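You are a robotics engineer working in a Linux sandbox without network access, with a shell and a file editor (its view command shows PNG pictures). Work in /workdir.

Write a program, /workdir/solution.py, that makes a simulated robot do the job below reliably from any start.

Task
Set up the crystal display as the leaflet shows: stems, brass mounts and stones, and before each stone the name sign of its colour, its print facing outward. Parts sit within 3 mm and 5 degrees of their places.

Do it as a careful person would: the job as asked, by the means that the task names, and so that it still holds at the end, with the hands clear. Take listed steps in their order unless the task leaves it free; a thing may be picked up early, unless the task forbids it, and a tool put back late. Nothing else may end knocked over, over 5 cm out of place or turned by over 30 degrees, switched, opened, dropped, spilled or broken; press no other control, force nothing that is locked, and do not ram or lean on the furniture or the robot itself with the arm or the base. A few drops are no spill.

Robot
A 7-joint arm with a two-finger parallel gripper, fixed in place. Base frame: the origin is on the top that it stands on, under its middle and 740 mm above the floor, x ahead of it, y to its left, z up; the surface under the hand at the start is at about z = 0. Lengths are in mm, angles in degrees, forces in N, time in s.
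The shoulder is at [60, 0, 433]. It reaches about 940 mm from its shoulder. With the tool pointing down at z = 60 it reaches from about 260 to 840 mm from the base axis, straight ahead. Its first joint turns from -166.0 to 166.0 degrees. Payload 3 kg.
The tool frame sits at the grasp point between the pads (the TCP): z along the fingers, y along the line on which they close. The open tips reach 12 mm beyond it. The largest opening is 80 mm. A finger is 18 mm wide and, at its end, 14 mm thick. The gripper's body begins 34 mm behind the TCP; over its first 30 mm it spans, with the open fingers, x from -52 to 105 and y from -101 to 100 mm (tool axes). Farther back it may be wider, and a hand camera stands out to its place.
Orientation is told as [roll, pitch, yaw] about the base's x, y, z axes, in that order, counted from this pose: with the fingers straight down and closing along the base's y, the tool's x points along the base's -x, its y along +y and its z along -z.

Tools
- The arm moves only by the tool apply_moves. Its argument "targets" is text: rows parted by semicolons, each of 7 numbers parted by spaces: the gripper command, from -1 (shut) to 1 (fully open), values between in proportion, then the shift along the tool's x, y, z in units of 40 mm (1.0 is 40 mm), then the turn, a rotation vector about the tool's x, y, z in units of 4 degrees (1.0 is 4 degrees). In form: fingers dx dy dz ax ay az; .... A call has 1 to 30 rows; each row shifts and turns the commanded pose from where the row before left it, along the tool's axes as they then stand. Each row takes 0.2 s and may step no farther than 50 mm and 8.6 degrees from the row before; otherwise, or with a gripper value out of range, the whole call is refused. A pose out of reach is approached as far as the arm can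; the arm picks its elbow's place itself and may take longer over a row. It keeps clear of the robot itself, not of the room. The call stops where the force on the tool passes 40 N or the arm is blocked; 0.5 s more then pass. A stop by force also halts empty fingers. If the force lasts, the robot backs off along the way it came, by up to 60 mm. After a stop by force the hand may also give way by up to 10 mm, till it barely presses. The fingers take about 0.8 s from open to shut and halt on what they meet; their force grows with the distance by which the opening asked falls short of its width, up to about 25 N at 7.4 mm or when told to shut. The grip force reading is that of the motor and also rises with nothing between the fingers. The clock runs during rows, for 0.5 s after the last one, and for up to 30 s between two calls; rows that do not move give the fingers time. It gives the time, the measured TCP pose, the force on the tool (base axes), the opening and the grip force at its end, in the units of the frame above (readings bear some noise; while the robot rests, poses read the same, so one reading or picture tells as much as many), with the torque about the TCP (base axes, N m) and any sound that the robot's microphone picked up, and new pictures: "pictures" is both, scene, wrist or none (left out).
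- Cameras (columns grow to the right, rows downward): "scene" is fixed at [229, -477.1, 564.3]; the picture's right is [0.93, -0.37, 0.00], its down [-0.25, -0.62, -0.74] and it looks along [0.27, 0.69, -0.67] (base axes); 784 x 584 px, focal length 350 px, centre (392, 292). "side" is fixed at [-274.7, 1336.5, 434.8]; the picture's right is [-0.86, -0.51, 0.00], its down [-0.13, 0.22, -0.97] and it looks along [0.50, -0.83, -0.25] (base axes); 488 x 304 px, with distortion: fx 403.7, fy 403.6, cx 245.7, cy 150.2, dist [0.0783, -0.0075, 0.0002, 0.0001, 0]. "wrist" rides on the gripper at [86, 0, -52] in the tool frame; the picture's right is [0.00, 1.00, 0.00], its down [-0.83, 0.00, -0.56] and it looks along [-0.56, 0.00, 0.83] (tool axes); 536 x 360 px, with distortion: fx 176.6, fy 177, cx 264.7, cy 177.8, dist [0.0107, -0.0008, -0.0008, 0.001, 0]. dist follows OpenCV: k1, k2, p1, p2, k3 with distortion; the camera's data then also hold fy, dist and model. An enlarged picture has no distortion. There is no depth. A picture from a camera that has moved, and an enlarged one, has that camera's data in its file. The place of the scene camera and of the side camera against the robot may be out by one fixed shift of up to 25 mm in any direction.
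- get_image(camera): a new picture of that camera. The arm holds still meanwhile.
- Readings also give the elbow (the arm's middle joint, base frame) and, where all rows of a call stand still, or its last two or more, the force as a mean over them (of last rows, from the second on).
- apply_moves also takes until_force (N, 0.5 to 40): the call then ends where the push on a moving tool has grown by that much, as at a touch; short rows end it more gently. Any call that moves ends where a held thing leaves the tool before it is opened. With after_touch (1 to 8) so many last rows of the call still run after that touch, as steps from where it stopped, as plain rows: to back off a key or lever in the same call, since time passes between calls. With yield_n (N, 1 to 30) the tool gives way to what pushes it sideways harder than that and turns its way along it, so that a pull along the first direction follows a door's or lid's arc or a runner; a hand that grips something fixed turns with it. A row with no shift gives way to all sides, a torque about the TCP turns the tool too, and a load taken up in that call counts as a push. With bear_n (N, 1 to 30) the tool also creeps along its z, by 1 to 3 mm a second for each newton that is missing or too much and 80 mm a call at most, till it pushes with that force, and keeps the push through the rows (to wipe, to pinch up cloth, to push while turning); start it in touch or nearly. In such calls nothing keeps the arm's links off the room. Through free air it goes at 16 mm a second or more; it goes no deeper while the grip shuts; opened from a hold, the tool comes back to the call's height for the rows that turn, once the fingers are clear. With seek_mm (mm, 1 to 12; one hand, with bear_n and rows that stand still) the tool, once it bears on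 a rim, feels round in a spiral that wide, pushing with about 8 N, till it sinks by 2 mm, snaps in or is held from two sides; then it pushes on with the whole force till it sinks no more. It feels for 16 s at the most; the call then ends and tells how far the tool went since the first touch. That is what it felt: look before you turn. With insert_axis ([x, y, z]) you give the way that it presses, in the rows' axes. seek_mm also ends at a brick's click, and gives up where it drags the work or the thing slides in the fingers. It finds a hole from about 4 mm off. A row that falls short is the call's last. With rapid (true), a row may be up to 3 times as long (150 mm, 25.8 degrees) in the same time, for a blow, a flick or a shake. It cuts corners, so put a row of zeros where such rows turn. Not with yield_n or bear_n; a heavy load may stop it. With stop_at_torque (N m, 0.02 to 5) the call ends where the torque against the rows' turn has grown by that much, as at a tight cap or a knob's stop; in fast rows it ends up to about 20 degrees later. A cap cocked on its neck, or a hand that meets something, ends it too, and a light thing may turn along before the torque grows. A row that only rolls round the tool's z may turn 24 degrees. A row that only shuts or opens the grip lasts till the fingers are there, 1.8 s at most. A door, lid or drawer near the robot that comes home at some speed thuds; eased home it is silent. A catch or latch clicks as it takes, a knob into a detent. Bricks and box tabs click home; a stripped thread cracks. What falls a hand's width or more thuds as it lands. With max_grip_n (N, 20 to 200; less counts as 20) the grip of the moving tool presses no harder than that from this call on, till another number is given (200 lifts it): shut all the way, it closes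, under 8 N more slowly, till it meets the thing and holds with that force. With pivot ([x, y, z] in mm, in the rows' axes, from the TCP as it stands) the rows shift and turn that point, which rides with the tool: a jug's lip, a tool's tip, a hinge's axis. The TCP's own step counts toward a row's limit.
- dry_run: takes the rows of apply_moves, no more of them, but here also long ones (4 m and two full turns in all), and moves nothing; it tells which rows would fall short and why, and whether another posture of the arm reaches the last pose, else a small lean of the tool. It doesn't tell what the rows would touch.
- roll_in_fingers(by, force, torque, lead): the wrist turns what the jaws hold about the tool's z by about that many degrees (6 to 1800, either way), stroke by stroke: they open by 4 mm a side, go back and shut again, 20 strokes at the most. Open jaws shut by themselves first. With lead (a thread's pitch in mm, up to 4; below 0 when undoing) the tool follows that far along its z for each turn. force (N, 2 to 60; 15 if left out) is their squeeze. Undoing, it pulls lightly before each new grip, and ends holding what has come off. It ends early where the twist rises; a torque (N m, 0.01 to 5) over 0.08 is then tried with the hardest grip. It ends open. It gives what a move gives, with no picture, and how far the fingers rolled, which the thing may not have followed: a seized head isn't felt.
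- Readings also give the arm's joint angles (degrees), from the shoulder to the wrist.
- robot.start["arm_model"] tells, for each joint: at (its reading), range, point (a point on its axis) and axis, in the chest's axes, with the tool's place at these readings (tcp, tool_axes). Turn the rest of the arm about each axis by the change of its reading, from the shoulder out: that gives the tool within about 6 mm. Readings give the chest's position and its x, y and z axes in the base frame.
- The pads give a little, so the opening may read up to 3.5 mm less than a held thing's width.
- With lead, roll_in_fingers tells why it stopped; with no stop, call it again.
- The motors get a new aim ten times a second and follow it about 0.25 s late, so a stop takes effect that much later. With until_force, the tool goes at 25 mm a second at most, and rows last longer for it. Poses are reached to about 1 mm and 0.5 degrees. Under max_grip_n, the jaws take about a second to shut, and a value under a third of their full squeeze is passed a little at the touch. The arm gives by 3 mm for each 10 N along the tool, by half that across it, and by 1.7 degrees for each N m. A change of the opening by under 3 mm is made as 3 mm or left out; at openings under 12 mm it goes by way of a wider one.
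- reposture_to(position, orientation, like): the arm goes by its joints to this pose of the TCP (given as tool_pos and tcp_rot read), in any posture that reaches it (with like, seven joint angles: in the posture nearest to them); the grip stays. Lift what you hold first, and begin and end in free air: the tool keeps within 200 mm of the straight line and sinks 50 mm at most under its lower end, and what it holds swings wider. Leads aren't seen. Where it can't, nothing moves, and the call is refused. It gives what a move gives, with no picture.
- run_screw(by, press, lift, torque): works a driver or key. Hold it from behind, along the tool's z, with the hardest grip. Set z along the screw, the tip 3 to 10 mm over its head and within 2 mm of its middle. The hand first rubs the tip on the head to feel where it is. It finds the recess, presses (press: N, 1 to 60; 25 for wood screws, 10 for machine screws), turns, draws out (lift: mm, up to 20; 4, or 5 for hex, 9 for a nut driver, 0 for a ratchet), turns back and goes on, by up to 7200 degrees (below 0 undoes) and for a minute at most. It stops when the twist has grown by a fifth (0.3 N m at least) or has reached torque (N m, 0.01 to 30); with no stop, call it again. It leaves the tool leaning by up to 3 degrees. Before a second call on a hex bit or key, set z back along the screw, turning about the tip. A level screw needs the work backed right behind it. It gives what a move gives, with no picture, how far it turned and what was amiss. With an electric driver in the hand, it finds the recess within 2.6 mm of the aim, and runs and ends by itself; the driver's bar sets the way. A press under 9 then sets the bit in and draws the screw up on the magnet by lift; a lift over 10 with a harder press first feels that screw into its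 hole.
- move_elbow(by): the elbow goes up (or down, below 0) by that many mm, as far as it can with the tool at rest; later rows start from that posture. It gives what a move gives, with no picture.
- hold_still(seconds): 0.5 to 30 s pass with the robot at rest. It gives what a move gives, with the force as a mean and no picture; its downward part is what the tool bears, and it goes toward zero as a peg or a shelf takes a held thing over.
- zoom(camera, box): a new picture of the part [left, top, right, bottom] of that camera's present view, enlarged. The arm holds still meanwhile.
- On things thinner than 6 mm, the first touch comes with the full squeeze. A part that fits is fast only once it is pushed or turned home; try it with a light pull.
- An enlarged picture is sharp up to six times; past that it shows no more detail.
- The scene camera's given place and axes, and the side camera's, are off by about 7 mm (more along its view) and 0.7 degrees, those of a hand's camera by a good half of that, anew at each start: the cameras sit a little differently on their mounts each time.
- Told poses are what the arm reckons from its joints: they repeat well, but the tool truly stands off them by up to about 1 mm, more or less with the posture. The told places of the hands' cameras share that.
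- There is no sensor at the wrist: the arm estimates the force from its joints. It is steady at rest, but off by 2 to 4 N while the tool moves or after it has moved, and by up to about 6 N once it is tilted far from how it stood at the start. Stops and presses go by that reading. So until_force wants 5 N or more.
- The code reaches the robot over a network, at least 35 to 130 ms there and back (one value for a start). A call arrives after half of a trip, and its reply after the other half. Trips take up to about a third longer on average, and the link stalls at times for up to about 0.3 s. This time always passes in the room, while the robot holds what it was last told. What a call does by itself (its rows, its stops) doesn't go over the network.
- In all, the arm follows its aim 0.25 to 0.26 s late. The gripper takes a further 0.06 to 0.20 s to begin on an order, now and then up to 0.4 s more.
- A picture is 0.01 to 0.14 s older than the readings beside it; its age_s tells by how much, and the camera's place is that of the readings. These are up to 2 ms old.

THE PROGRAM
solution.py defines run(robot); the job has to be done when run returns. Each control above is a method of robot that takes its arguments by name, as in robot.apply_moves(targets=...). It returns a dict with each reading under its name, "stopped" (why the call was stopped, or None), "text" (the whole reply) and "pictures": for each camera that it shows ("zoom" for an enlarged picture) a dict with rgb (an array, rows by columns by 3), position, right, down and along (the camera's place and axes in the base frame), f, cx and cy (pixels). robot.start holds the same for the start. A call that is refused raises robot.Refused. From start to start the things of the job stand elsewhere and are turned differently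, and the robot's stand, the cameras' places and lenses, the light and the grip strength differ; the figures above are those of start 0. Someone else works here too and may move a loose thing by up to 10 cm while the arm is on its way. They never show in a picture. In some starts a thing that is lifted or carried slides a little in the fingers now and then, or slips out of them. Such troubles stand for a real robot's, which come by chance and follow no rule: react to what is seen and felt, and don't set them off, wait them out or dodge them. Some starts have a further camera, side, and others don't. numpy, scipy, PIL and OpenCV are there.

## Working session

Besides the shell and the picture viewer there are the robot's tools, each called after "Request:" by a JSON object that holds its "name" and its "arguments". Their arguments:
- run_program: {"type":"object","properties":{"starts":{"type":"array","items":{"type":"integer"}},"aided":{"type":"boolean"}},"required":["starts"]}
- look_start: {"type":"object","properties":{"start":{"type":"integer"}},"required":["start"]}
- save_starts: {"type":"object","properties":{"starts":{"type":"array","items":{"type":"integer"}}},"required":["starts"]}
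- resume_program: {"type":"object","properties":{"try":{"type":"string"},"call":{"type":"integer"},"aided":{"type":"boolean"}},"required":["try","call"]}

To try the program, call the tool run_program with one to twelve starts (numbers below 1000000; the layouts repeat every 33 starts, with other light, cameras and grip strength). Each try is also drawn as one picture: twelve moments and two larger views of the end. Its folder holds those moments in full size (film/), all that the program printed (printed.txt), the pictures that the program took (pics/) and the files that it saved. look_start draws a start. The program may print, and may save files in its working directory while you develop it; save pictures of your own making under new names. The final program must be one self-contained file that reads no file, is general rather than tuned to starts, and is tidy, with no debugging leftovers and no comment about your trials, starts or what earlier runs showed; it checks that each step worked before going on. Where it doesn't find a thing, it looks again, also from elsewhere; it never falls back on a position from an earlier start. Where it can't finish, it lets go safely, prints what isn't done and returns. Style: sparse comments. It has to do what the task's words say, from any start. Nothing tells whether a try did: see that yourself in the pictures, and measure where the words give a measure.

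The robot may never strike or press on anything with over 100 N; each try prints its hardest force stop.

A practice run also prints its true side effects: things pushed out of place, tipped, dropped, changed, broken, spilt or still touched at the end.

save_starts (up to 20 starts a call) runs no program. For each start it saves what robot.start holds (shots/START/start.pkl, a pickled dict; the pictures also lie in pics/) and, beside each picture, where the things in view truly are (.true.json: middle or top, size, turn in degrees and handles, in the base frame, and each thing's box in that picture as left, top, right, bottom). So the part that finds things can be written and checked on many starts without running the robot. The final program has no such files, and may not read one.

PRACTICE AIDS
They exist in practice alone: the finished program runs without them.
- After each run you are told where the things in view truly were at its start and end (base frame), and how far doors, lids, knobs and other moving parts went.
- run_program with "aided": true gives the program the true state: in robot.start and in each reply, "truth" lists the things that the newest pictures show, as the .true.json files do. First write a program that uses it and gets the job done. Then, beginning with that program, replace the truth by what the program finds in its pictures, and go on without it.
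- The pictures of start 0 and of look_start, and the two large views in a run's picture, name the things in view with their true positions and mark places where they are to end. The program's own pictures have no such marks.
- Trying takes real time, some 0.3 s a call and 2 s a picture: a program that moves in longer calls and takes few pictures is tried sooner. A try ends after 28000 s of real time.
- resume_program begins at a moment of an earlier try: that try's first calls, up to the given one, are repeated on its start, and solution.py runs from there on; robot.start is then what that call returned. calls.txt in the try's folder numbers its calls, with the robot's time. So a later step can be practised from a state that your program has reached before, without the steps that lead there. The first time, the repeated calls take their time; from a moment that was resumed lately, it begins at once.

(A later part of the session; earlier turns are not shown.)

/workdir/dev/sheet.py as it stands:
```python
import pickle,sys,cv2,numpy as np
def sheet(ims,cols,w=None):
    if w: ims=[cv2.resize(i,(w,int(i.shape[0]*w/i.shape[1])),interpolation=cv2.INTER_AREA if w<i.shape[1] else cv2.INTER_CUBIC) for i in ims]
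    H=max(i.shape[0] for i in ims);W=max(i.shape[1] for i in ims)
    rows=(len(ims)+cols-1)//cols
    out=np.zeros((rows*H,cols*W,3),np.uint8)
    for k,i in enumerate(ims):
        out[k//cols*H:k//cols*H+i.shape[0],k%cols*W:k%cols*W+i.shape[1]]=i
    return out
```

```bash
cd /workdir; ls runs/003_start0 runs/003_start0/pics; cat runs/003_start0/calls.txt | cut -c1-150 | head -30; grep -v "^\[{" runs/003_start0/printed.txt | cut -c1-200 | head -16; python3 - <<'E'
import sys; sys.path.insert(0,'dev')
from sheet import *
S=pickle.load(open('runs/003_start0/shots.pkl','rb'))
ims=[list(s['pictures'].values())[0]['rgb'][...,::-1] for s in S]
cv2.imwrite('dev/a.png',sheet(ims[:14],4))
cv2.imwrite('dev/b.png',sheet(ims[14:18],2))
print(sorted(set(t['name'] for s in S for t in s['truth'])), [len(s['truth']) for s in S])
E
```

```text
runs/003_start0:
calls.txt
film
film.png
pics
printed.txt
shots.pkl
solution.py

runs/003_start0/pics:
000_scene.json
000_scene.png
000_side.json
000_side.png
000_wrist.json
000_wrist.png
002_wrist.json
002_wrist.png
003_zoom.json
003_zoom.png
005_wrist.json
005_wrist.png
006_zoom.json
006_zoom.png
009_wrist.json
009_wrist.png
010_zoom.json
010_zoom.png
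012_wrist.json
012_wrist.png
013_zoom.json
013_zoom.png
015_wrist.json
015_wrist.png
016_zoom.json
016_zoom.png
019_wrist.json
019_wrist.png
020_zoom.json
020_zoom.png
023_wrist.json
023_wrist.png
024_zoom.json
024_zoom.png
025_zoom.json
025_zoom.png
026_zoom.json
026_zoom.png
027_zoom.json
027_zoom.png
028_zoom.json
028_zoom.png
029_zoom.json
029_zoom.png
1 2.1 s apply_moves
2 2.2 s get_image
3 2.3 s zoom
4 3.6 s apply_moves
5 3.7 s get_image
6 3.8 s zoom
7 5.7 s apply_moves
8 5.8 s get_image
9 5.8 s zoom
10 7.3 s apply_moves
11 7.3 s get_image
12 7.4 s zoom
13 9.2 s apply_moves
14 9.3 s get_image
15 9.4 s zoom
16 11.2 s apply_moves
17 11.2 s get_image
18 11.3 s zoom
19 14.1 s apply_moves
20 14.9 s apply_moves
21 14.9 s get_image
22 15.0 s zoom
23 15.1 s zoom
24 15.1 s zoom
25 15.2 s zoom
26 15.3 s zoom
27 15.3 s zoom
clock: 2.1
tool_pos: [399.2, 129.9, 329.2]
tcp_rot: [0.2, 0.0, 0.1]
ft_force: [-1.2, -0.6, 0.6]
ft_torque: [0.16, -0.09, 0.06]
gripper_width: 80.2
grasp_force: 0.1
joint angles: [38.0, -24.7, -18.4, 159.5, -10.6, 44.5, 28.6]
elbow: [28.1, -58.0, 752.9]
joints allow a turn about the tool's z of: [140.0, -270.0]
chest position: [0.1, 0.3, 432.9]
chest axes: [[1.0, 0.0, 0.0], [0.0, 1.0, 0.0], [0.0, 0.0, 1.0]]
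taken ['stopped', 'text', 'taken', 'truth', 'pictures'] {'wrist': {'position': array([312.6, 130. , 381.6]), 'right': array([-3.0e-04,  1.0e+00,  2.2e-03]), 'down': array([ 0.8263, -0.001 ,  0.5632]),
1.39 times; it has an f, cx and cy of its own ['stopped', 'text', '1.39 times; it has an f, cx and cy of its own', 'truth', 'pictures'] {'zoom': {'position': array([312.6, 130.2, 381.6]), 'right': arr
clock: 3.6
tool_pos: [400.3, 129.7, 330.5]
['blue lapis stone', 'blue name sign', 'brass mount', 'green malachite stone', 'green name sign', 'long brass stem', 'medium brass stem', 'pink name sign', 'pink rose quartz stone', 'purple amethyst stone', 'purple name sign', 'short brass stem'] [16, 16, 16, 16, 16, 16, 16, 16, 16, 16, 16, 16, 16, 16, 16, 16, 16, 16, 16]
```

View /workdir/dev/a.png

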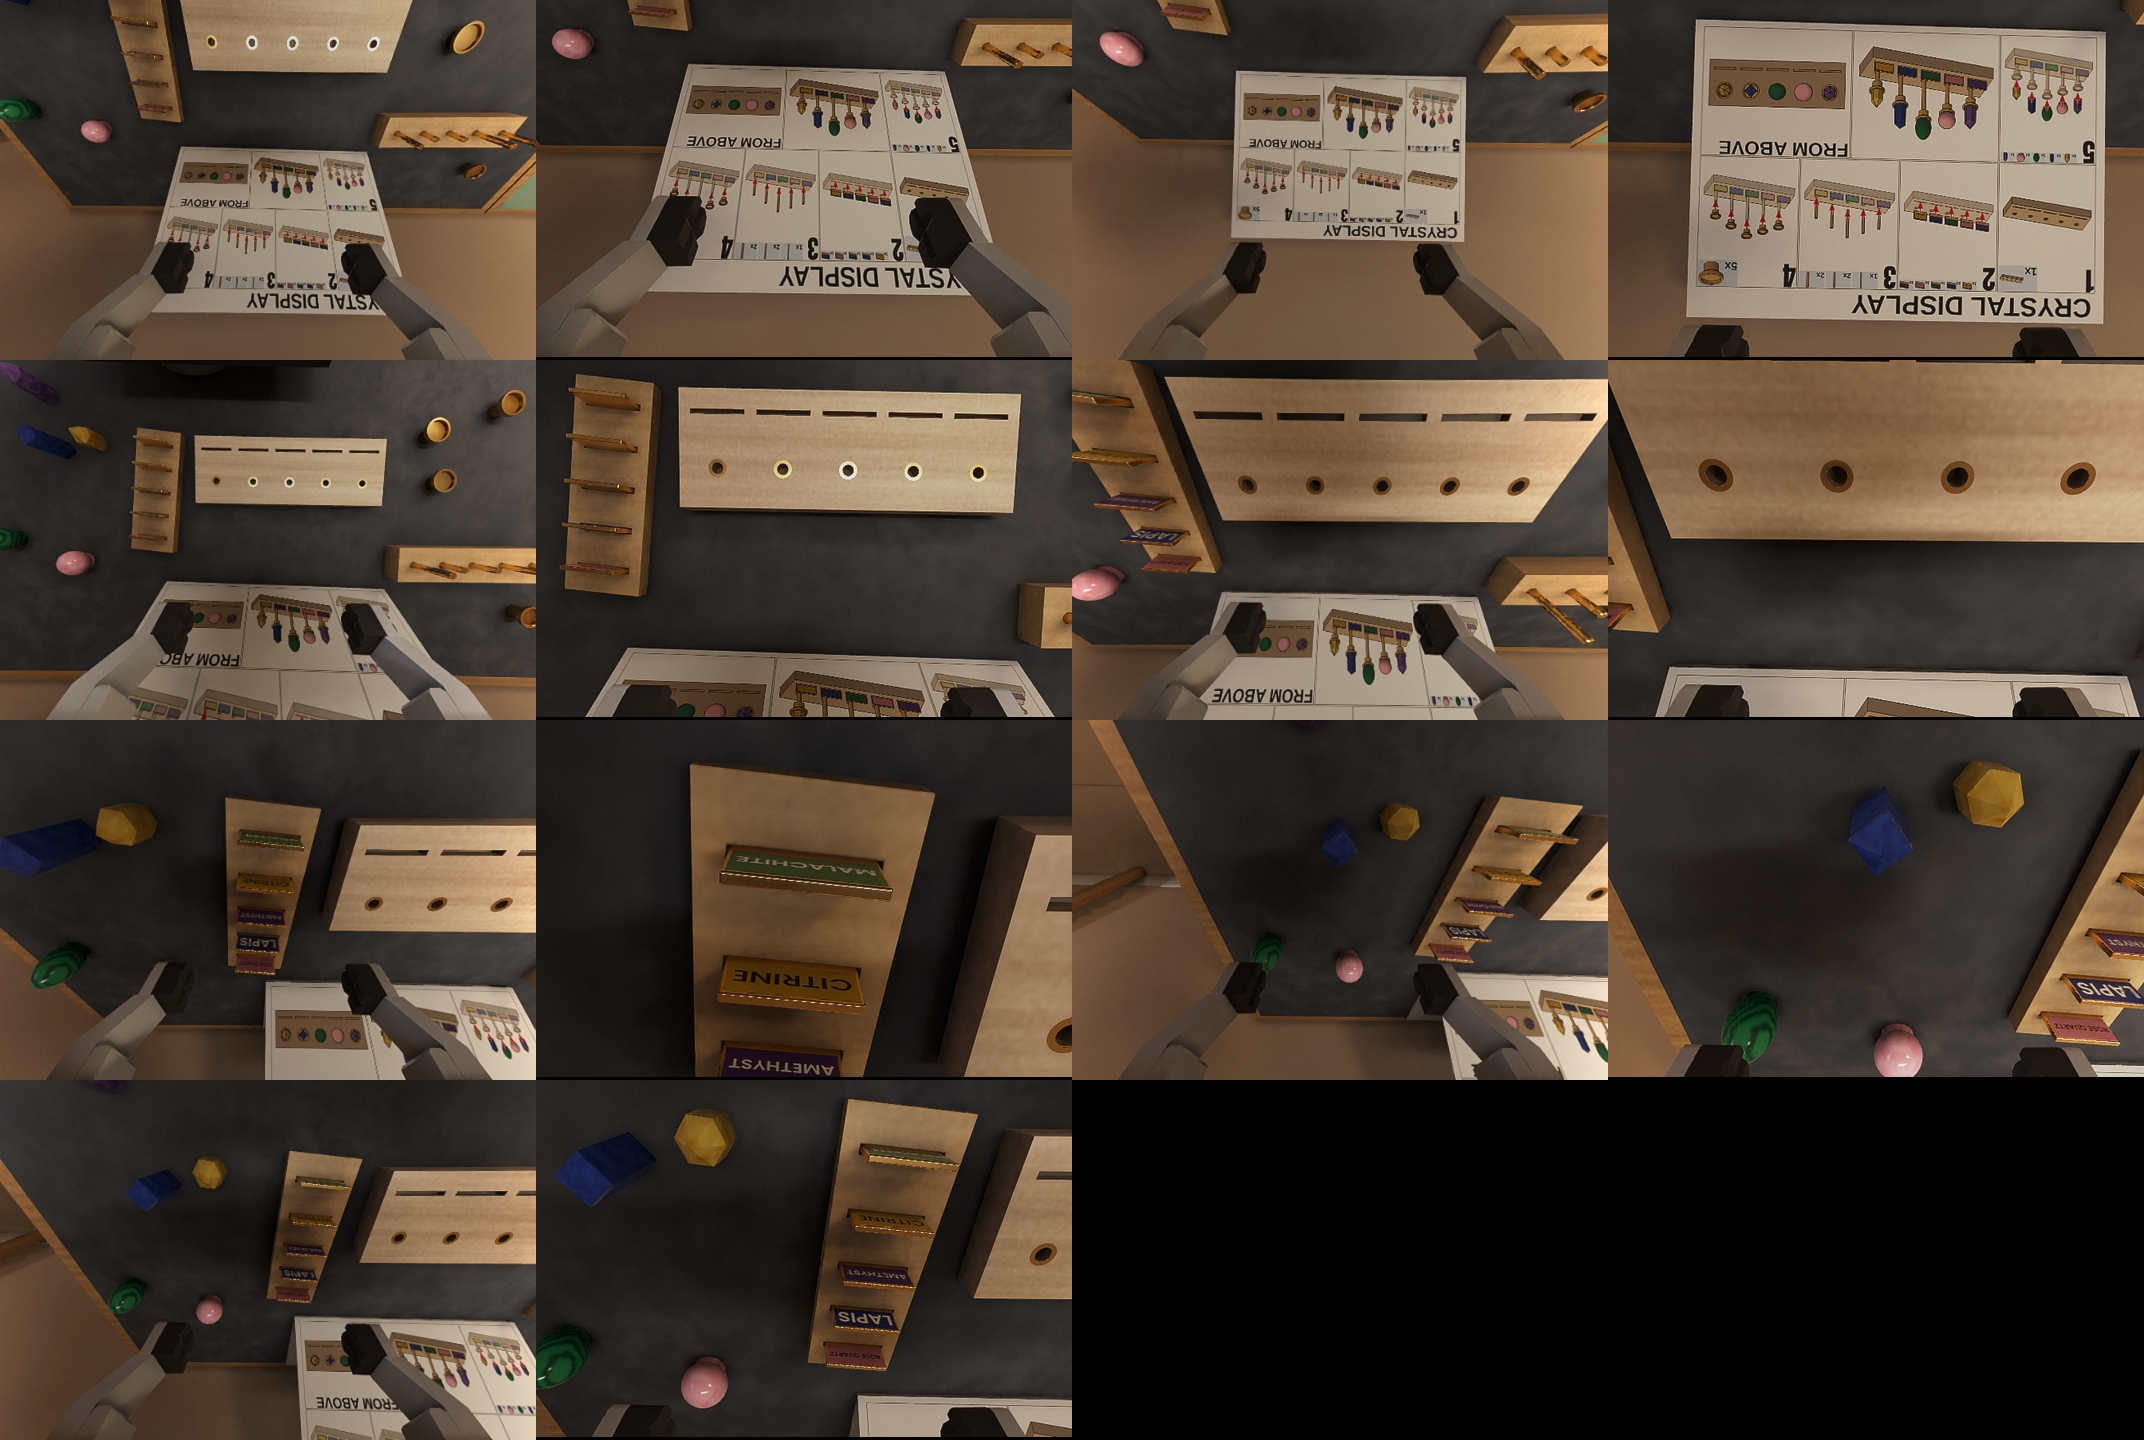

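View /workdir/dev/b.png

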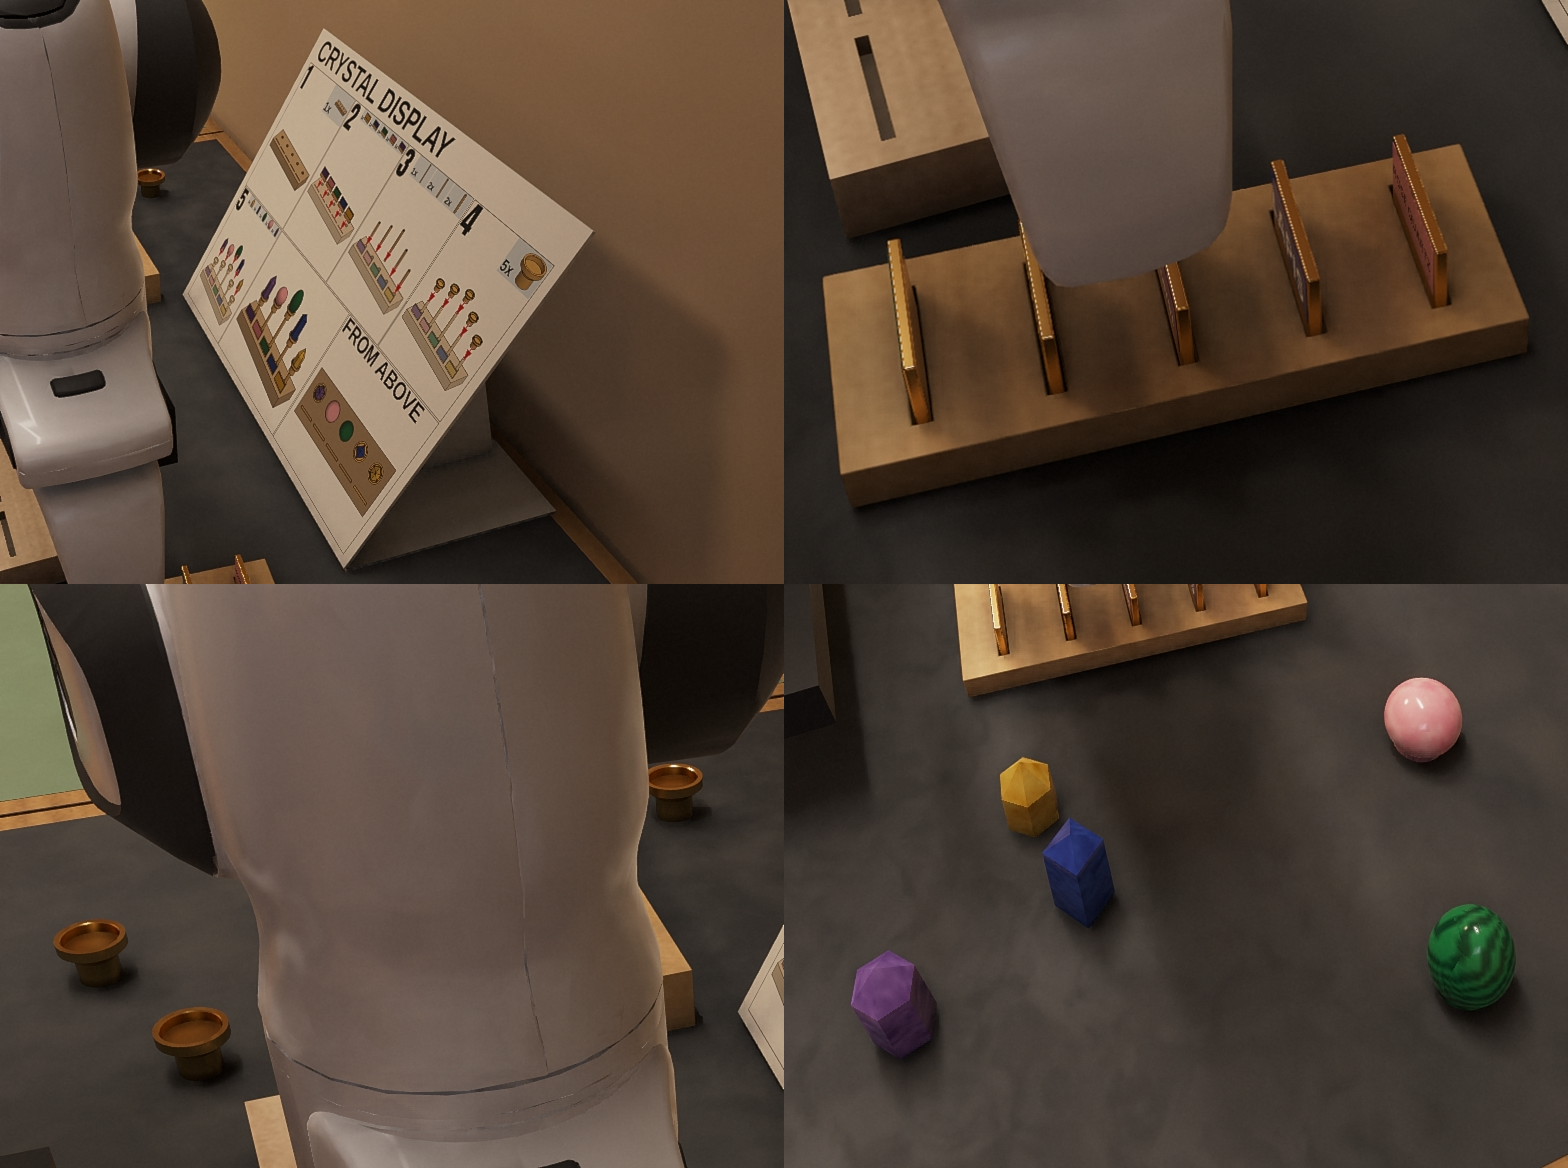

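```bash
cd /workdir; grep -v "^\[{" runs/003_start0/printed.txt | grep -v "^taken\|times; it\|chest\|ft_t\|grip\|grasp"| cut -c1-300 | tail -32; python3 - <<'E'
import pickle,json,numpy as np
for s in range(20):
    T=json.load(open(f'shots/{s}/pics/000_scene.true.json'))['things']
    def f(k): return ' '.join('%s(%d,%d|%d)'%(t['name'][:2],*t['centre'][:2],t['yaw']) for t in T if k in t['name'])
    def g(k): return ' '.join('%s(%d,%d)'%(t['name'][:2],*t['centre'][:2]) for t in T if k in t['name'])
    print(s,len(T),'Z',T[0]['foot_top_z'][0],'|',g('stem'),'| M',g('mount').replace('br',''),'| S',g('stone'),'| N',f('sign'))
E
```

```text
elbow: [155.9, 71.1, 737.1]
joints allow a turn about the tool's z of: [140.0, -280.0]
clock: 9.2
tool_pos: [279.7, -60.3, 129.7]
tcp_rot: [0.1, -0.1, 0.0]
ft_force: [-1.6, 0.6, 0.0]
joint angles: [-2.1, 14.1, 7.3, 165.3, 110.2, -1.8, -105.3]
elbow: [215.9, 5.0, 720.0]
joints allow a turn about the tool's z of: [290.0, -110.0]
clock: 11.2
tool_pos: [280.5, -230.4, 150.4]
tcp_rot: [-0.1, 0.3, 0.0]
ft_force: [-2.4, 1.4, 1.1]
joint angles: [-8.8, 9.8, -26.6, 166.3, 39.1, 6.6, -74.0]
elbow: [180.1, -55.9, 732.0]
joints allow a turn about the tool's z of: [220.0, -210.0]
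clock: 14.1
tool_pos: [280.9, -118.7, 180.8]
tcp_rot: [-0.1, 0.2, -0.2]
ft_force: [-1.7, -2.2, 0.4]
joint angles: [91.0, 48.5, -87.1, 173.7, 87.0, 48.5, -80.2]
elbow: [138.0, 240.8, 639.1]
out of reach, approached as far as the arm can: row 4 (row 4: joint 4 at its end (1 is at the shoulder); short by 34.0 mm and 0.0 degrees)
joints allow a turn about the tool's z of: [200.0, -120.0]
clock: 14.9
tool_pos: [282.4, -114.4, 180.3]
tcp_rot: [0.0, 0.3, -0.2]
ft_force: [-3.7, -0.8, 1.1]
joint angles: [92.6, 55.2, -85.4, 173.7, 89.8, 55.0, -79.3]
elbow: [129.9, 267.1, 608.2]
out of reach, approached as far as the arm can: row 1 (row 1: joint 4 at its end (1 is at the shoulder); short by 33.0 mm and 0.0 degrees)
joints allow a turn about the tool's z of: [190.0, -130.0]
0 16 Z 12.0 | sh(435,438) me(434,538) lo(434,588) me(436,388) | M (207,419) (310,667) (164,537) (531,617) | S pu(151,-256) pi(445,-210) gr(405,-331) bl(244,-230) | N pu(317,-65|-95) pi(396,-73|-95) gr(237,-58|-95) bl(357,-69|-95)
1 16 Z 12.0 | sh(390,338) me(394,438) lo(395,488) me(388,288) | M (426,205) (150,281) (561,493) (394,144) | S pu(305,-324) pi(423,-284) gr(144,-254) bl(198,-378) | N pu(338,-152|-95) pi(417,-158|-95) gr(258,-145|-95) bl(377,-155|-95)
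2 16 Z 12.0 | sh(316,264) me(244,332) lo(207,366) me(353,229) | M (483,82) (262,-17) (124,300) (456,358) | S pu(849,-290) pi(630,-355) gr(850,-164) bl(709,-251) | N pu(605,-203|-55) pi(670,-157|-55) gr(539,-249|-55) bl(637,-180|-55)
3 16 Z 12.0 | sh(316,254) me(238,317) lo(199,348) me(355,222) | M (424,178) (484,113) (352,339) (223,211) | S pu(717,-298) pi(323,-227) gr(528,23) bl(476,-257) | N pu(608,-132|-48) pi(667,-78|-48) gr(549,-186|-48) bl(637,-105|-48)
4 16 Z 12.0 | sh(410,425) me(413,525) lo(415,574) me(409,375) | M (144,402) (516,401) (208,557) (399,239) | S pu(305,-210) pi(409,20) gr(144,-266) bl(320,-137) | N pu(260,-53|-93) pi(339,-57|-93) gr(180,-49|-93) bl(299,-55|-93)
5 16 Z 12.0 | sh(427,10) me(427,110) lo(427,160) me(427,-40) | M (610,16) (341,203) (546,0) (167,-123) | S pu(120,-446) pi(261,-671) gr(517,-596) bl(399,-677) | N pu(319,-514|-113) pi(393,-545|-113) gr(246,-483|-113) bl(356,-530|-113)
6 16 Z 12.0 | sh(251,335) me(179,405) lo(143,439) me(286,300) | M (464,116) (217,-18) (59,457) (175,165) | S pu(529,39) pi(755,70) gr(621,-216) bl(537,-317) | N pu(573,-54|-45) pi(630,3|-45) gr(517,-111|-45) bl(601,-26|-45)
7 16 Z 12.0 | sh(752,176) me(824,245) lo(859,280) me(716,141) | M (457,280) (437,207) (635,371) (813,-1) | S pu(175,-283) pi(285,77) gr(530,-36) bl(210,-176) | N pu(331,-119|-136) pi(387,-177|-136) gr(276,-61|-136) bl(359,-148|-136)
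8 16 Z 12.0 | sh(430,270) me(436,370) lo(439,420) me(427,220) | M (242,280) (399,531) (160,475) (402,110) | S pu(308,-315) pi(135,-396) gr(441,31) bl(80,-292) | N pu(245,-216|-89) pi(325,-215|-89) gr(165,-217|-89) bl(285,-216|-89)
9 16 Z 12.0 | sh(348,81) me(340,180) lo(336,230) me(352,31) | M (206,49) (373,299) (177,167) (556,221) | S pu(129,-535) pi(276,-597) gr(179,-622) bl(70,-324) | N pu(264,-406|-94) pi(344,-411|-94) gr(184,-401|-94) bl(304,-409|-94)
10 16 Z 12.0 | sh(247,290) me(177,360) lo(141,396) me(283,254) | M (207,196) (461,110) (348,475) (301,400) | S pu(600,-265) pi(713,-113) gr(466,-415) bl(516,-276) | N pu(572,-129|-41) pi(624,-69|-41) gr(519,-190|-41) bl(598,-99|-41)
11 16 Z 12.0 | sh(301,279) me(230,350) lo(194,385) me(336,244) | M (391,363) (424,176) (53,294) (90,416) | S pu(784,-132) pi(729,-193) gr(863,-197) bl(437,-275) | N pu(604,-150|-43) pi(658,-92|-43) gr(549,-209|-43) bl(631,-121|-43)
12 16 Z 12.0 | sh(297,239) me(232,315) lo(199,353) me(329,201) | M (255,-15) (280,394) (173,217) (439,109) | S pu(823,-120) pi(886,-182) gr(680,-304) bl(409,-235) | N pu(641,-192|-47) pi(699,-138|-47) gr(582,-247|-47) bl(670,-165|-47)
13 16 Z 12.0 | sh(410,535) me(410,635) lo(410,685) me(410,485) | M (403,335) (307,488) (155,752) (288,646) | S pu(489,10) pi(177,-160) gr(363,-116) bl(547,-20) | N pu(290,9|-112) pi(364,-21|-112) gr(215,39|-112) bl(327,-6|-112)
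14 16 Z 12.0 | sh(695,106) me(770,172) lo(807,205) me(657,72) | M (558,5) (423,284) (617,167) (463,-110) | S pu(114,-460) pi(344,-373) gr(309,-297) bl(383,-490) | N pu(186,-182|-163) pi(209,-258|-163) gr(163,-105|-163) bl(198,-220|-163)
15 16 Z 12.0 | sh(298,205) me(304,305) lo(308,355) me(295,155) | M (377,148) (223,104) (429,-127) (393,83) | S pu(141,-247) pi(324,-655) gr(361,-527) bl(507,-411) | N pu(319,-407|-81) pi(398,-395|-81) gr(240,-418|-81) bl(359,-401|-81)
16 16 Z 12.0 | sh(691,152) me(758,226) lo(791,263) me(657,115) | M (456,-37) (529,60) (667,245) (783,87) | S pu(226,-345) pi(-33,-248) gr(112,-185) bl(336,-361) | N pu(244,-109|-137) pi(299,-167|-137) gr(189,-51|-137) bl(271,-138|-137)
17 16 Z 12.0 | sh(265,244) me(194,315) lo(159,350) me(301,209) | M (179,139) (442,37) (399,103) (351,344) | S pu(496,-474) pi(807,-234) gr(610,-268) bl(346,-330) | N pu(559,-155|-44) pi(614,-97|-44) gr(503,-213|-44) bl(586,-126|-44)
18 16 Z 12.0 | sh(310,35) me(310,135) lo(310,185) me(310,-15) | M (24,-214) (323,-98) (235,235) (411,205) | S pu(241,-572) pi(240,-758) gr(364,-582) bl(220,-639) | N pu(207,-460|-93) pi(287,-465|-93) gr(127,-456|-93) bl(247,-463|-93)
19 16 Z 12.0 | sh(265,315) me(194,385) lo(159,421) me(301,279) | M (185,530) (170,184) (65,391) (415,497) | S pu(678,-166) pi(432,-213) gr(323,-199) bl(612,-243) | N pu(571,-65|-46) pi(628,-9|-46) gr(514,-121|-46) bl(599,-37|-46)
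```

```bash
cd /workdir
python3 - <<'E'
import sys; sys.path.insert(0,'dev')
from sheet import *
for s in range(20):
    d=pickle.load(open(f'shots/{s}/start.pkl','rb'))
    m=d['arm_model']
    print(s,d['chest position'],m['point'][0],m['range'][6],m['at'],d['gripper_width'])
S=pickle.load(open('runs/003_start0/shots.pkl','rb'))
im=S[3]['pictures']['zoom']['rgb'][::-1,::-1,::-1]
cv2.imwrite('dev/a.png',cv2.resize(im[20:350,20:470],None,fx=3,fy=3,interpolation=cv2.INTER_CUBIC))
ims=[pickle.load(open(f'shots/{s}/start.pkl','rb'))['pictures']['scene']['rgb'][...,::-1] for s in range(12,20)]
cv2.imwrite('dev/b.png',sheet(ims,4,500))
E
```

```text
0 [0.1, 0.3, 432.9] [60.0, 0.0, 0.0] [-209.0, 119.0] [56.35, 1.01, 0.0, 134.99, -0.03, 43.95, 56.37] 80.2
1 [0.1, 0.1, 433.0] [60.0, 0.0, 0.0] [-209.0, 119.0] [0.06, -11.62, -4.33, 149.16, -1.29, 42.45, -3.25] 80.0
2 [-0.1, 0.1, 432.9] [60.0, 0.0, 0.0] [-209.0, 119.0] [21.84, -23.8, 0.74, 158.37, 0.44, 45.42, 22.18] 80.0
3 [0.1, -0.0, 433.1] [60.0, 0.0, 0.0] [-209.0, 119.0] [65.52, -11.16, 1.18, 146.06, 0.39, 45.02, 66.58] 80.0
4 [0.1, -0.0, 433.1] [60.0, 0.0, 0.0] [-209.0, 119.0] [17.97, 1.73, 0.45, 145.34, -0.02, 32.93, 18.41] 79.9
5 [0.0, 0.1, 433.0] [60.0, 0.0, 0.0] [-209.0, 119.0] [-23.68, 9.42, 11.05, 137.09, -3.23, 33.89, -10.18] 80.0
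6 [0.1, 0.2, 433.0] [60.0, 0.0, 0.0] [-209.0, 119.0] [34.71, -0.63, 0.73, 148.25, 0.02, 32.35, 35.39] 80.0
7 [0.0, -0.3, 433.0] [60.0, 0.0, 0.0] [-209.0, 119.0] [-15.13, -5.42, -2.02, 152.09, -0.36, 33.38, -16.83] 80.0
8 [-0.1, -0.1, 433.1] [60.0, 0.0, 0.0] [-209.0, 119.0] [46.66, 4.11, 0.14, 136.88, -0.01, 39.05, 46.76] 80.1
9 [-0.1, 0.1, 433.0] [60.0, 0.0, 0.0] [-209.0, 119.0] [23.99, -11.57, -45.99, 149.33, -13.1, 39.51, -11.23] 80.0
10 [0.1, -0.0, 433.1] [60.0, 0.0, 0.0] [-209.0, 119.0] [9.52, 9.09, 0.2, 137.32, -0.1, 33.57, 9.81] 79.9
11 [-0.0, 0.1, 433.0] [60.0, 0.0, 0.0] [-209.0, 119.0] [41.71, -11.62, 2.71, 156.17, 0.94, 35.43, 43.59] 80.0
12 [-0.1, 0.1, 432.9] [60.0, 0.0, 0.0] [-209.0, 119.0] [92.15, 6.33, -3.95, 141.5, 0.9, 32.19, 87.7] 80.1
13 [0.2, 0.1, 432.9] [60.0, 0.0, 0.0] [-209.0, 119.0] [68.91, -0.04, 0.46, 138.3, 0.04, 41.72, 69.28] 80.1
14 [-0.1, -0.1, 433.0] [60.0, 0.0, 0.0] [-209.0, 119.0] [14.68, -16.68, -37.31, 146.74, -13.79, 47.49, -12.0] 80.1
15 [0.1, -0.0, 432.9] [60.0, 0.0, 0.0] [-209.0, 119.0] [17.52, -2.13, 0.41, 151.04, 0.0, 31.13, 17.92] 80.1
16 [0.1, 0.0, 433.1] [60.0, 0.0, 0.0] [-209.0, 119.0] [23.46, -4.97, 2.81, 139.44, 0.35, 45.52, 26.05] 80.2
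17 [0.0, -0.1, 433.0] [60.0, 0.0, 0.0] [-209.0, 119.0] [1.56, -18.65, 1.45, 153.38, 0.61, 45.3, 2.56] 79.9
18 [-0.0, 0.2, 433.0] [60.0, 0.0, 0.0] [-209.0, 119.0] [36.5, -0.04, 0.67, 132.1, -0.01, 47.96, 37.08] 80.0
19 [-0.1, 0.0, 433.1] [60.0, 0.0, 0.0] [-209.0, 119.0] [7.13, -17.65, 1.97, 153.57, 0.88, 44.07, 8.44] 80.0
```

View /workdir/dev/a.png

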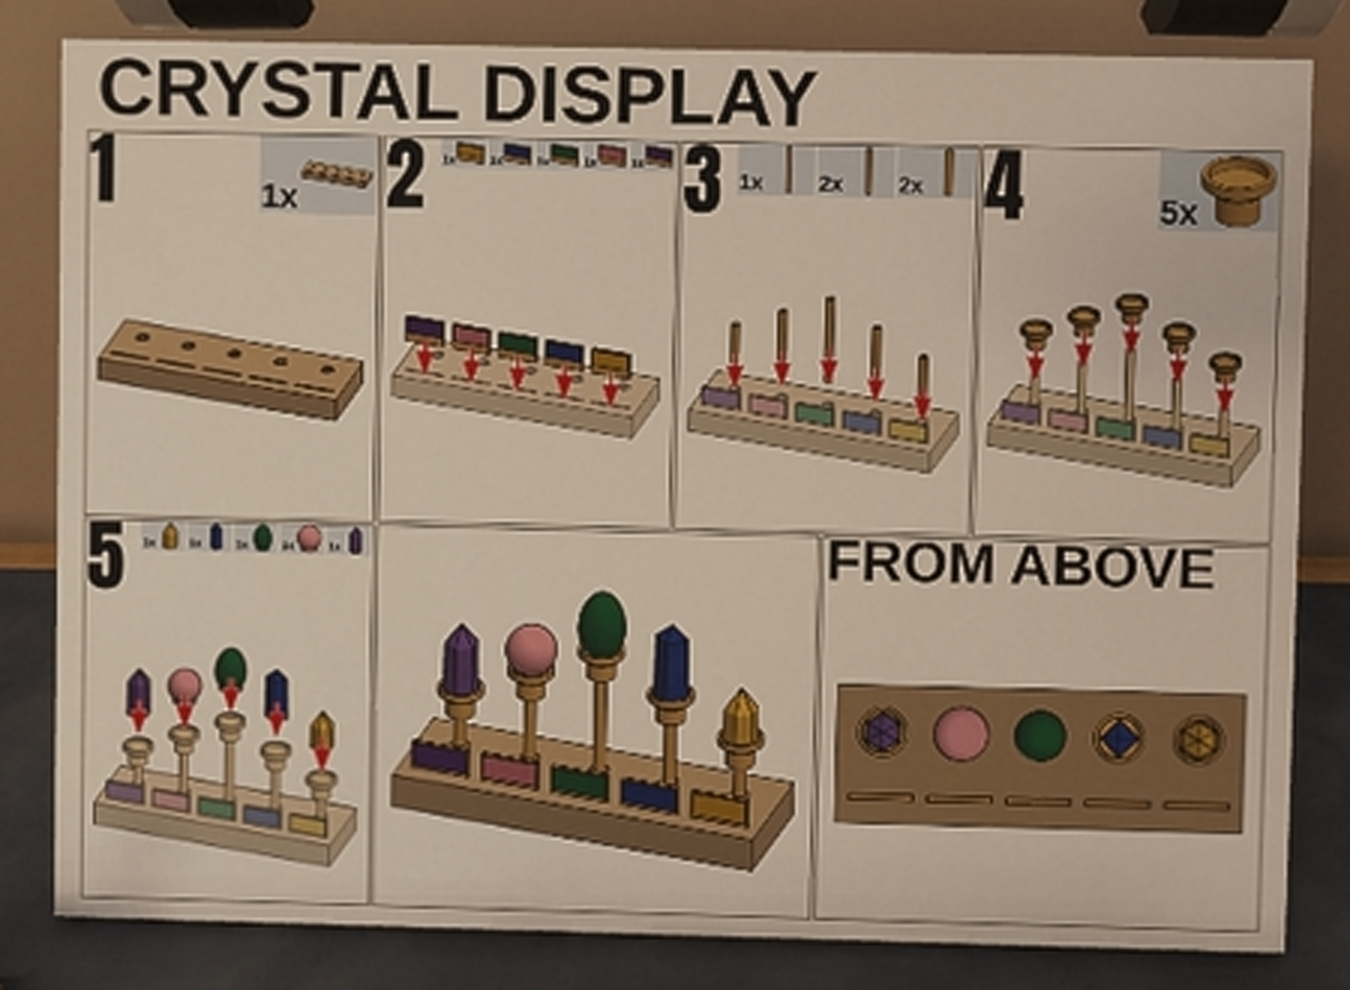

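View /workdir/dev/b.png

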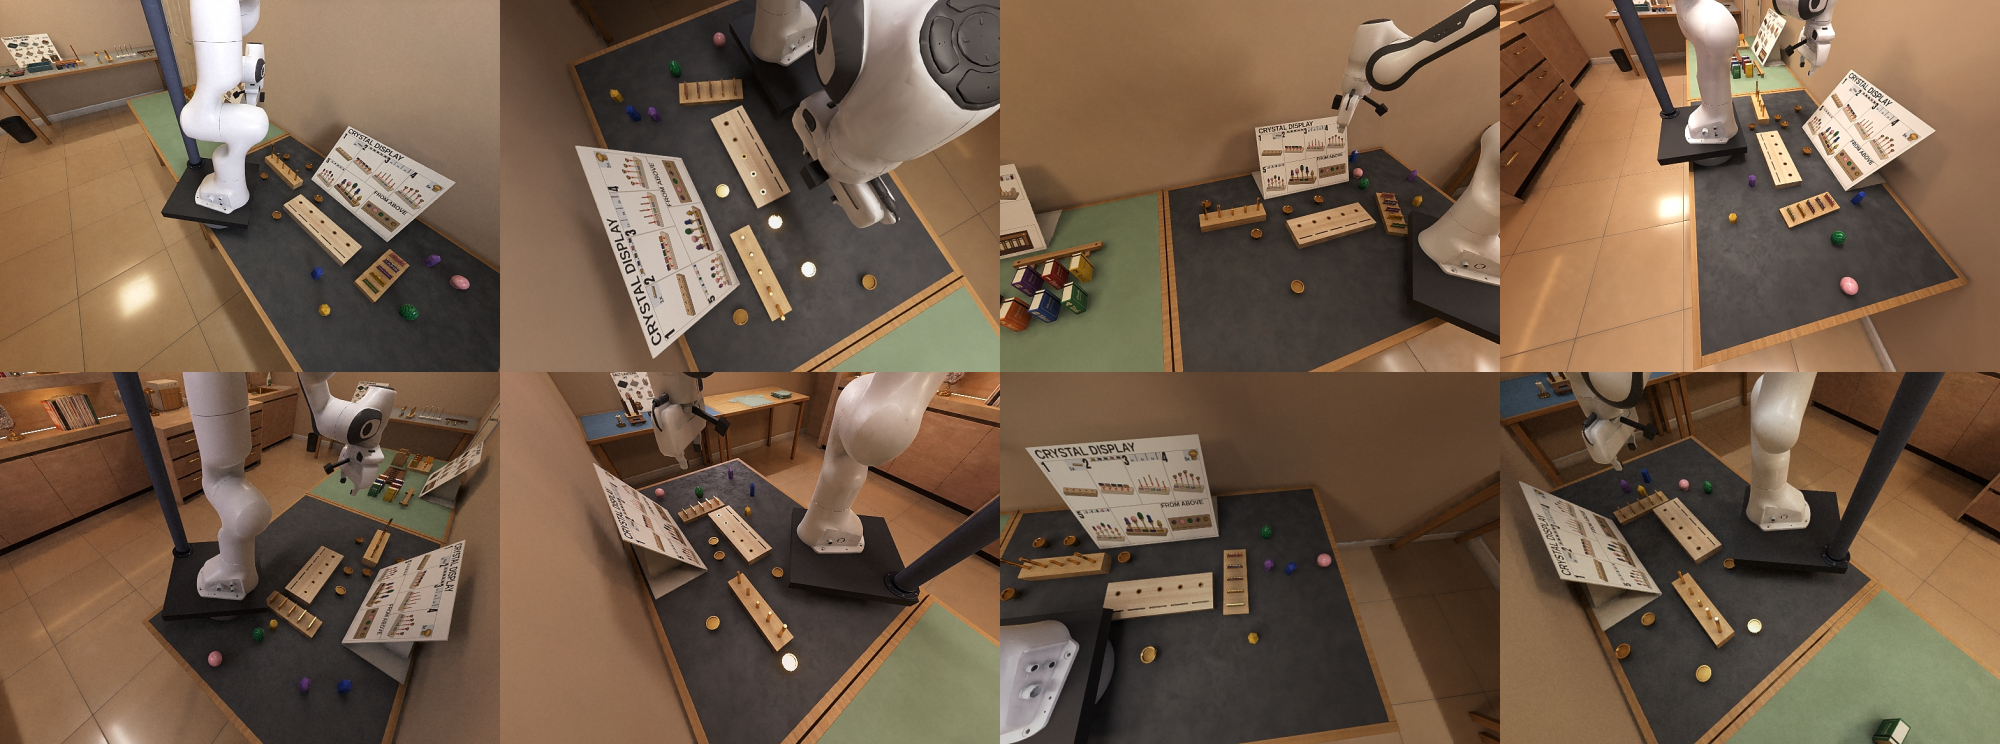

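```bash
cd /workdir
cat > dev/k0.py <<'E'
import numpy as np,pickle
from scipy.spatial.transform import Rotation as Rot
def rx(a):c,s=np.cos(a),np.sin(a);return np.array([[1,0,0],[0,c,-s],[0,s,c]])
def rz(a):c,s=np.cos(a),np.sin(a);return np.array([[c,-s,0],[s,c,0],[0,0,1]])
DH=[(0,433,0),(0,0,-90),(0,316,90),(82.5,0,90),(-82.5,384,-90),(0,0,90),(88,207,90)]
def fk(j):
    q=np.radians([j[0],j[1],j[2],-j[3],j[4],180-j[5],j[6]])
    R=np.eye(3);p=np.array([60.,0,0]);out=[]
    for (a,d,al),t in zip(DH,q):
        p=p+R[:,0]*a; R=R@rx(np.radians(al))@rz(t); p=p+R[:,2]*d; out.append((p,R))
    return out
if __name__=='__main__':
  for s in range(6):
    d=pickle.load(open(f'shots/{s}/start.pkl','rb'));m=d['arm_model']
    F=fk(m['at']);print(F[-1][0].round(1),d['tool_pos'],F[-1][1].round(3).tolist(),F[3][0].round(1),d['elbow'])
  print(fk([91.0, 48.5, -87.1, 173.7, 87.0, 48.5, -80.2])[-1],fk([-2.1, 14.1, 7.3, 165.3, 110.2, -1.8, -105.3])[-1])
E
python3 dev/k0.py
python3 - <<'E'
import sys; sys.path.insert(0,'dev')
from sheet import *
def top(p,z,x0=-300,x1=1000,y0=-850,y1=850,s=.4):
    X,Y=np.meshgrid(np.arange(x1,x0,-1/s),np.arange(y1,y0,-1/s),indexing='ij')
    P=np.stack([X,Y,X*0+z],-1)-p['position']
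    w=P@p['along'];w[w<1]=1
    u=P@p['right']/w*p['f']+p['cx']-.5;v=P@p['down']/w*p['f']+p['cy']-.5
    im=cv2.remap(p['rgb'],u.astype('f4'),v.astype('f4'),cv2.INTER_LINEAR)[...,::-1].copy()
    for x in range(x0,x1,100):
        for y in range(y0+50,y1,100): cv2.circle(im,(int((y1-y)*s),int((x1-x)*s)),1 if x or y else 4,(0,255,255),-1)
    return im
ims=[top(pickle.load(open(f'shots/{s}/start.pkl','rb'))['pictures']['scene'],30) for s in [0,1,4,8,9,14,15,16,18]]
cv2.imwrite('dev/a.png',sheet(ims,3))
E
```

```text
[338.4 418.1 321.7] [338.2, 418.3, 321.7] [[1.0, 0.0, 0.001], [0.0, -1.0, 0.001], [0.001, -0.001, -1.0]] [108.8  73.3 747.5] [108.9, 73.1, 748.0]
[484.1 -31.  324.3] [484.1, -30.8, 324.2] [[1.0, 0.0, -0.0], [0.0, -1.0, 0.0], [-0.0, -0.0, -1.0]] [ 76.9  -6.2 759.1] [76.9, -5.9, 758.7]
[399.4 140.9 337.7] [399.3, 141.0, 337.8] [[1.0, 0.0, 0.0], [0.0, -1.0, 0.0], [0.0, -0.0, -1.0]] [ 11.3 -18.4 755.4] [10.9, -18.0, 755.0]
[233.3 402.6 339.5] [233.1, 402.6, 339.4] [[1.0, -0.003, -0.0], [-0.003, -1.0, 0.002], [-0.0, -0.002, -1.0]] [ 66.6  18.7 759. ] [66.9, 19.1, 758.9]
[494.5 144.7 261.9] [494.6, 145.1, 262.0] [[1.0, 0.0, -0.0], [0.0, -1.0, 0.0], [-0.0, -0.0, -1.0]] [147.3  29.  746.4] [147.0, 29.2, 745.9]
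[ 549.3 -107.5  250.5] [549.2, -107.3, 250.3] [[1.0, 0.002, -0.003], [0.002, -1.0, 0.001], [-0.003, -0.001, -1.0]] [186.9 -38.4 731.5] [187.0, -37.9, 731.9]
(array([ 280.82437152, -118.73759515,  180.62996471]), array([[ 9.99986890e-01, -3.03528509e-03, -4.12386510e-03],
       [-3.03728929e-03, -9.99995272e-01, -4.79824084e-04],
       [-4.12238920e-03,  4.92343165e-04, -9.99991382e-01]])) (array([279.69275384, -60.44376494, 129.6110041 ]), array([[ 0.99999826,  0.00123169,  0.00140231],
       [ 0.00122944, -0.99999796,  0.00160456],
       [ 0.00140428, -0.00160283, -0.99999773]]))
```

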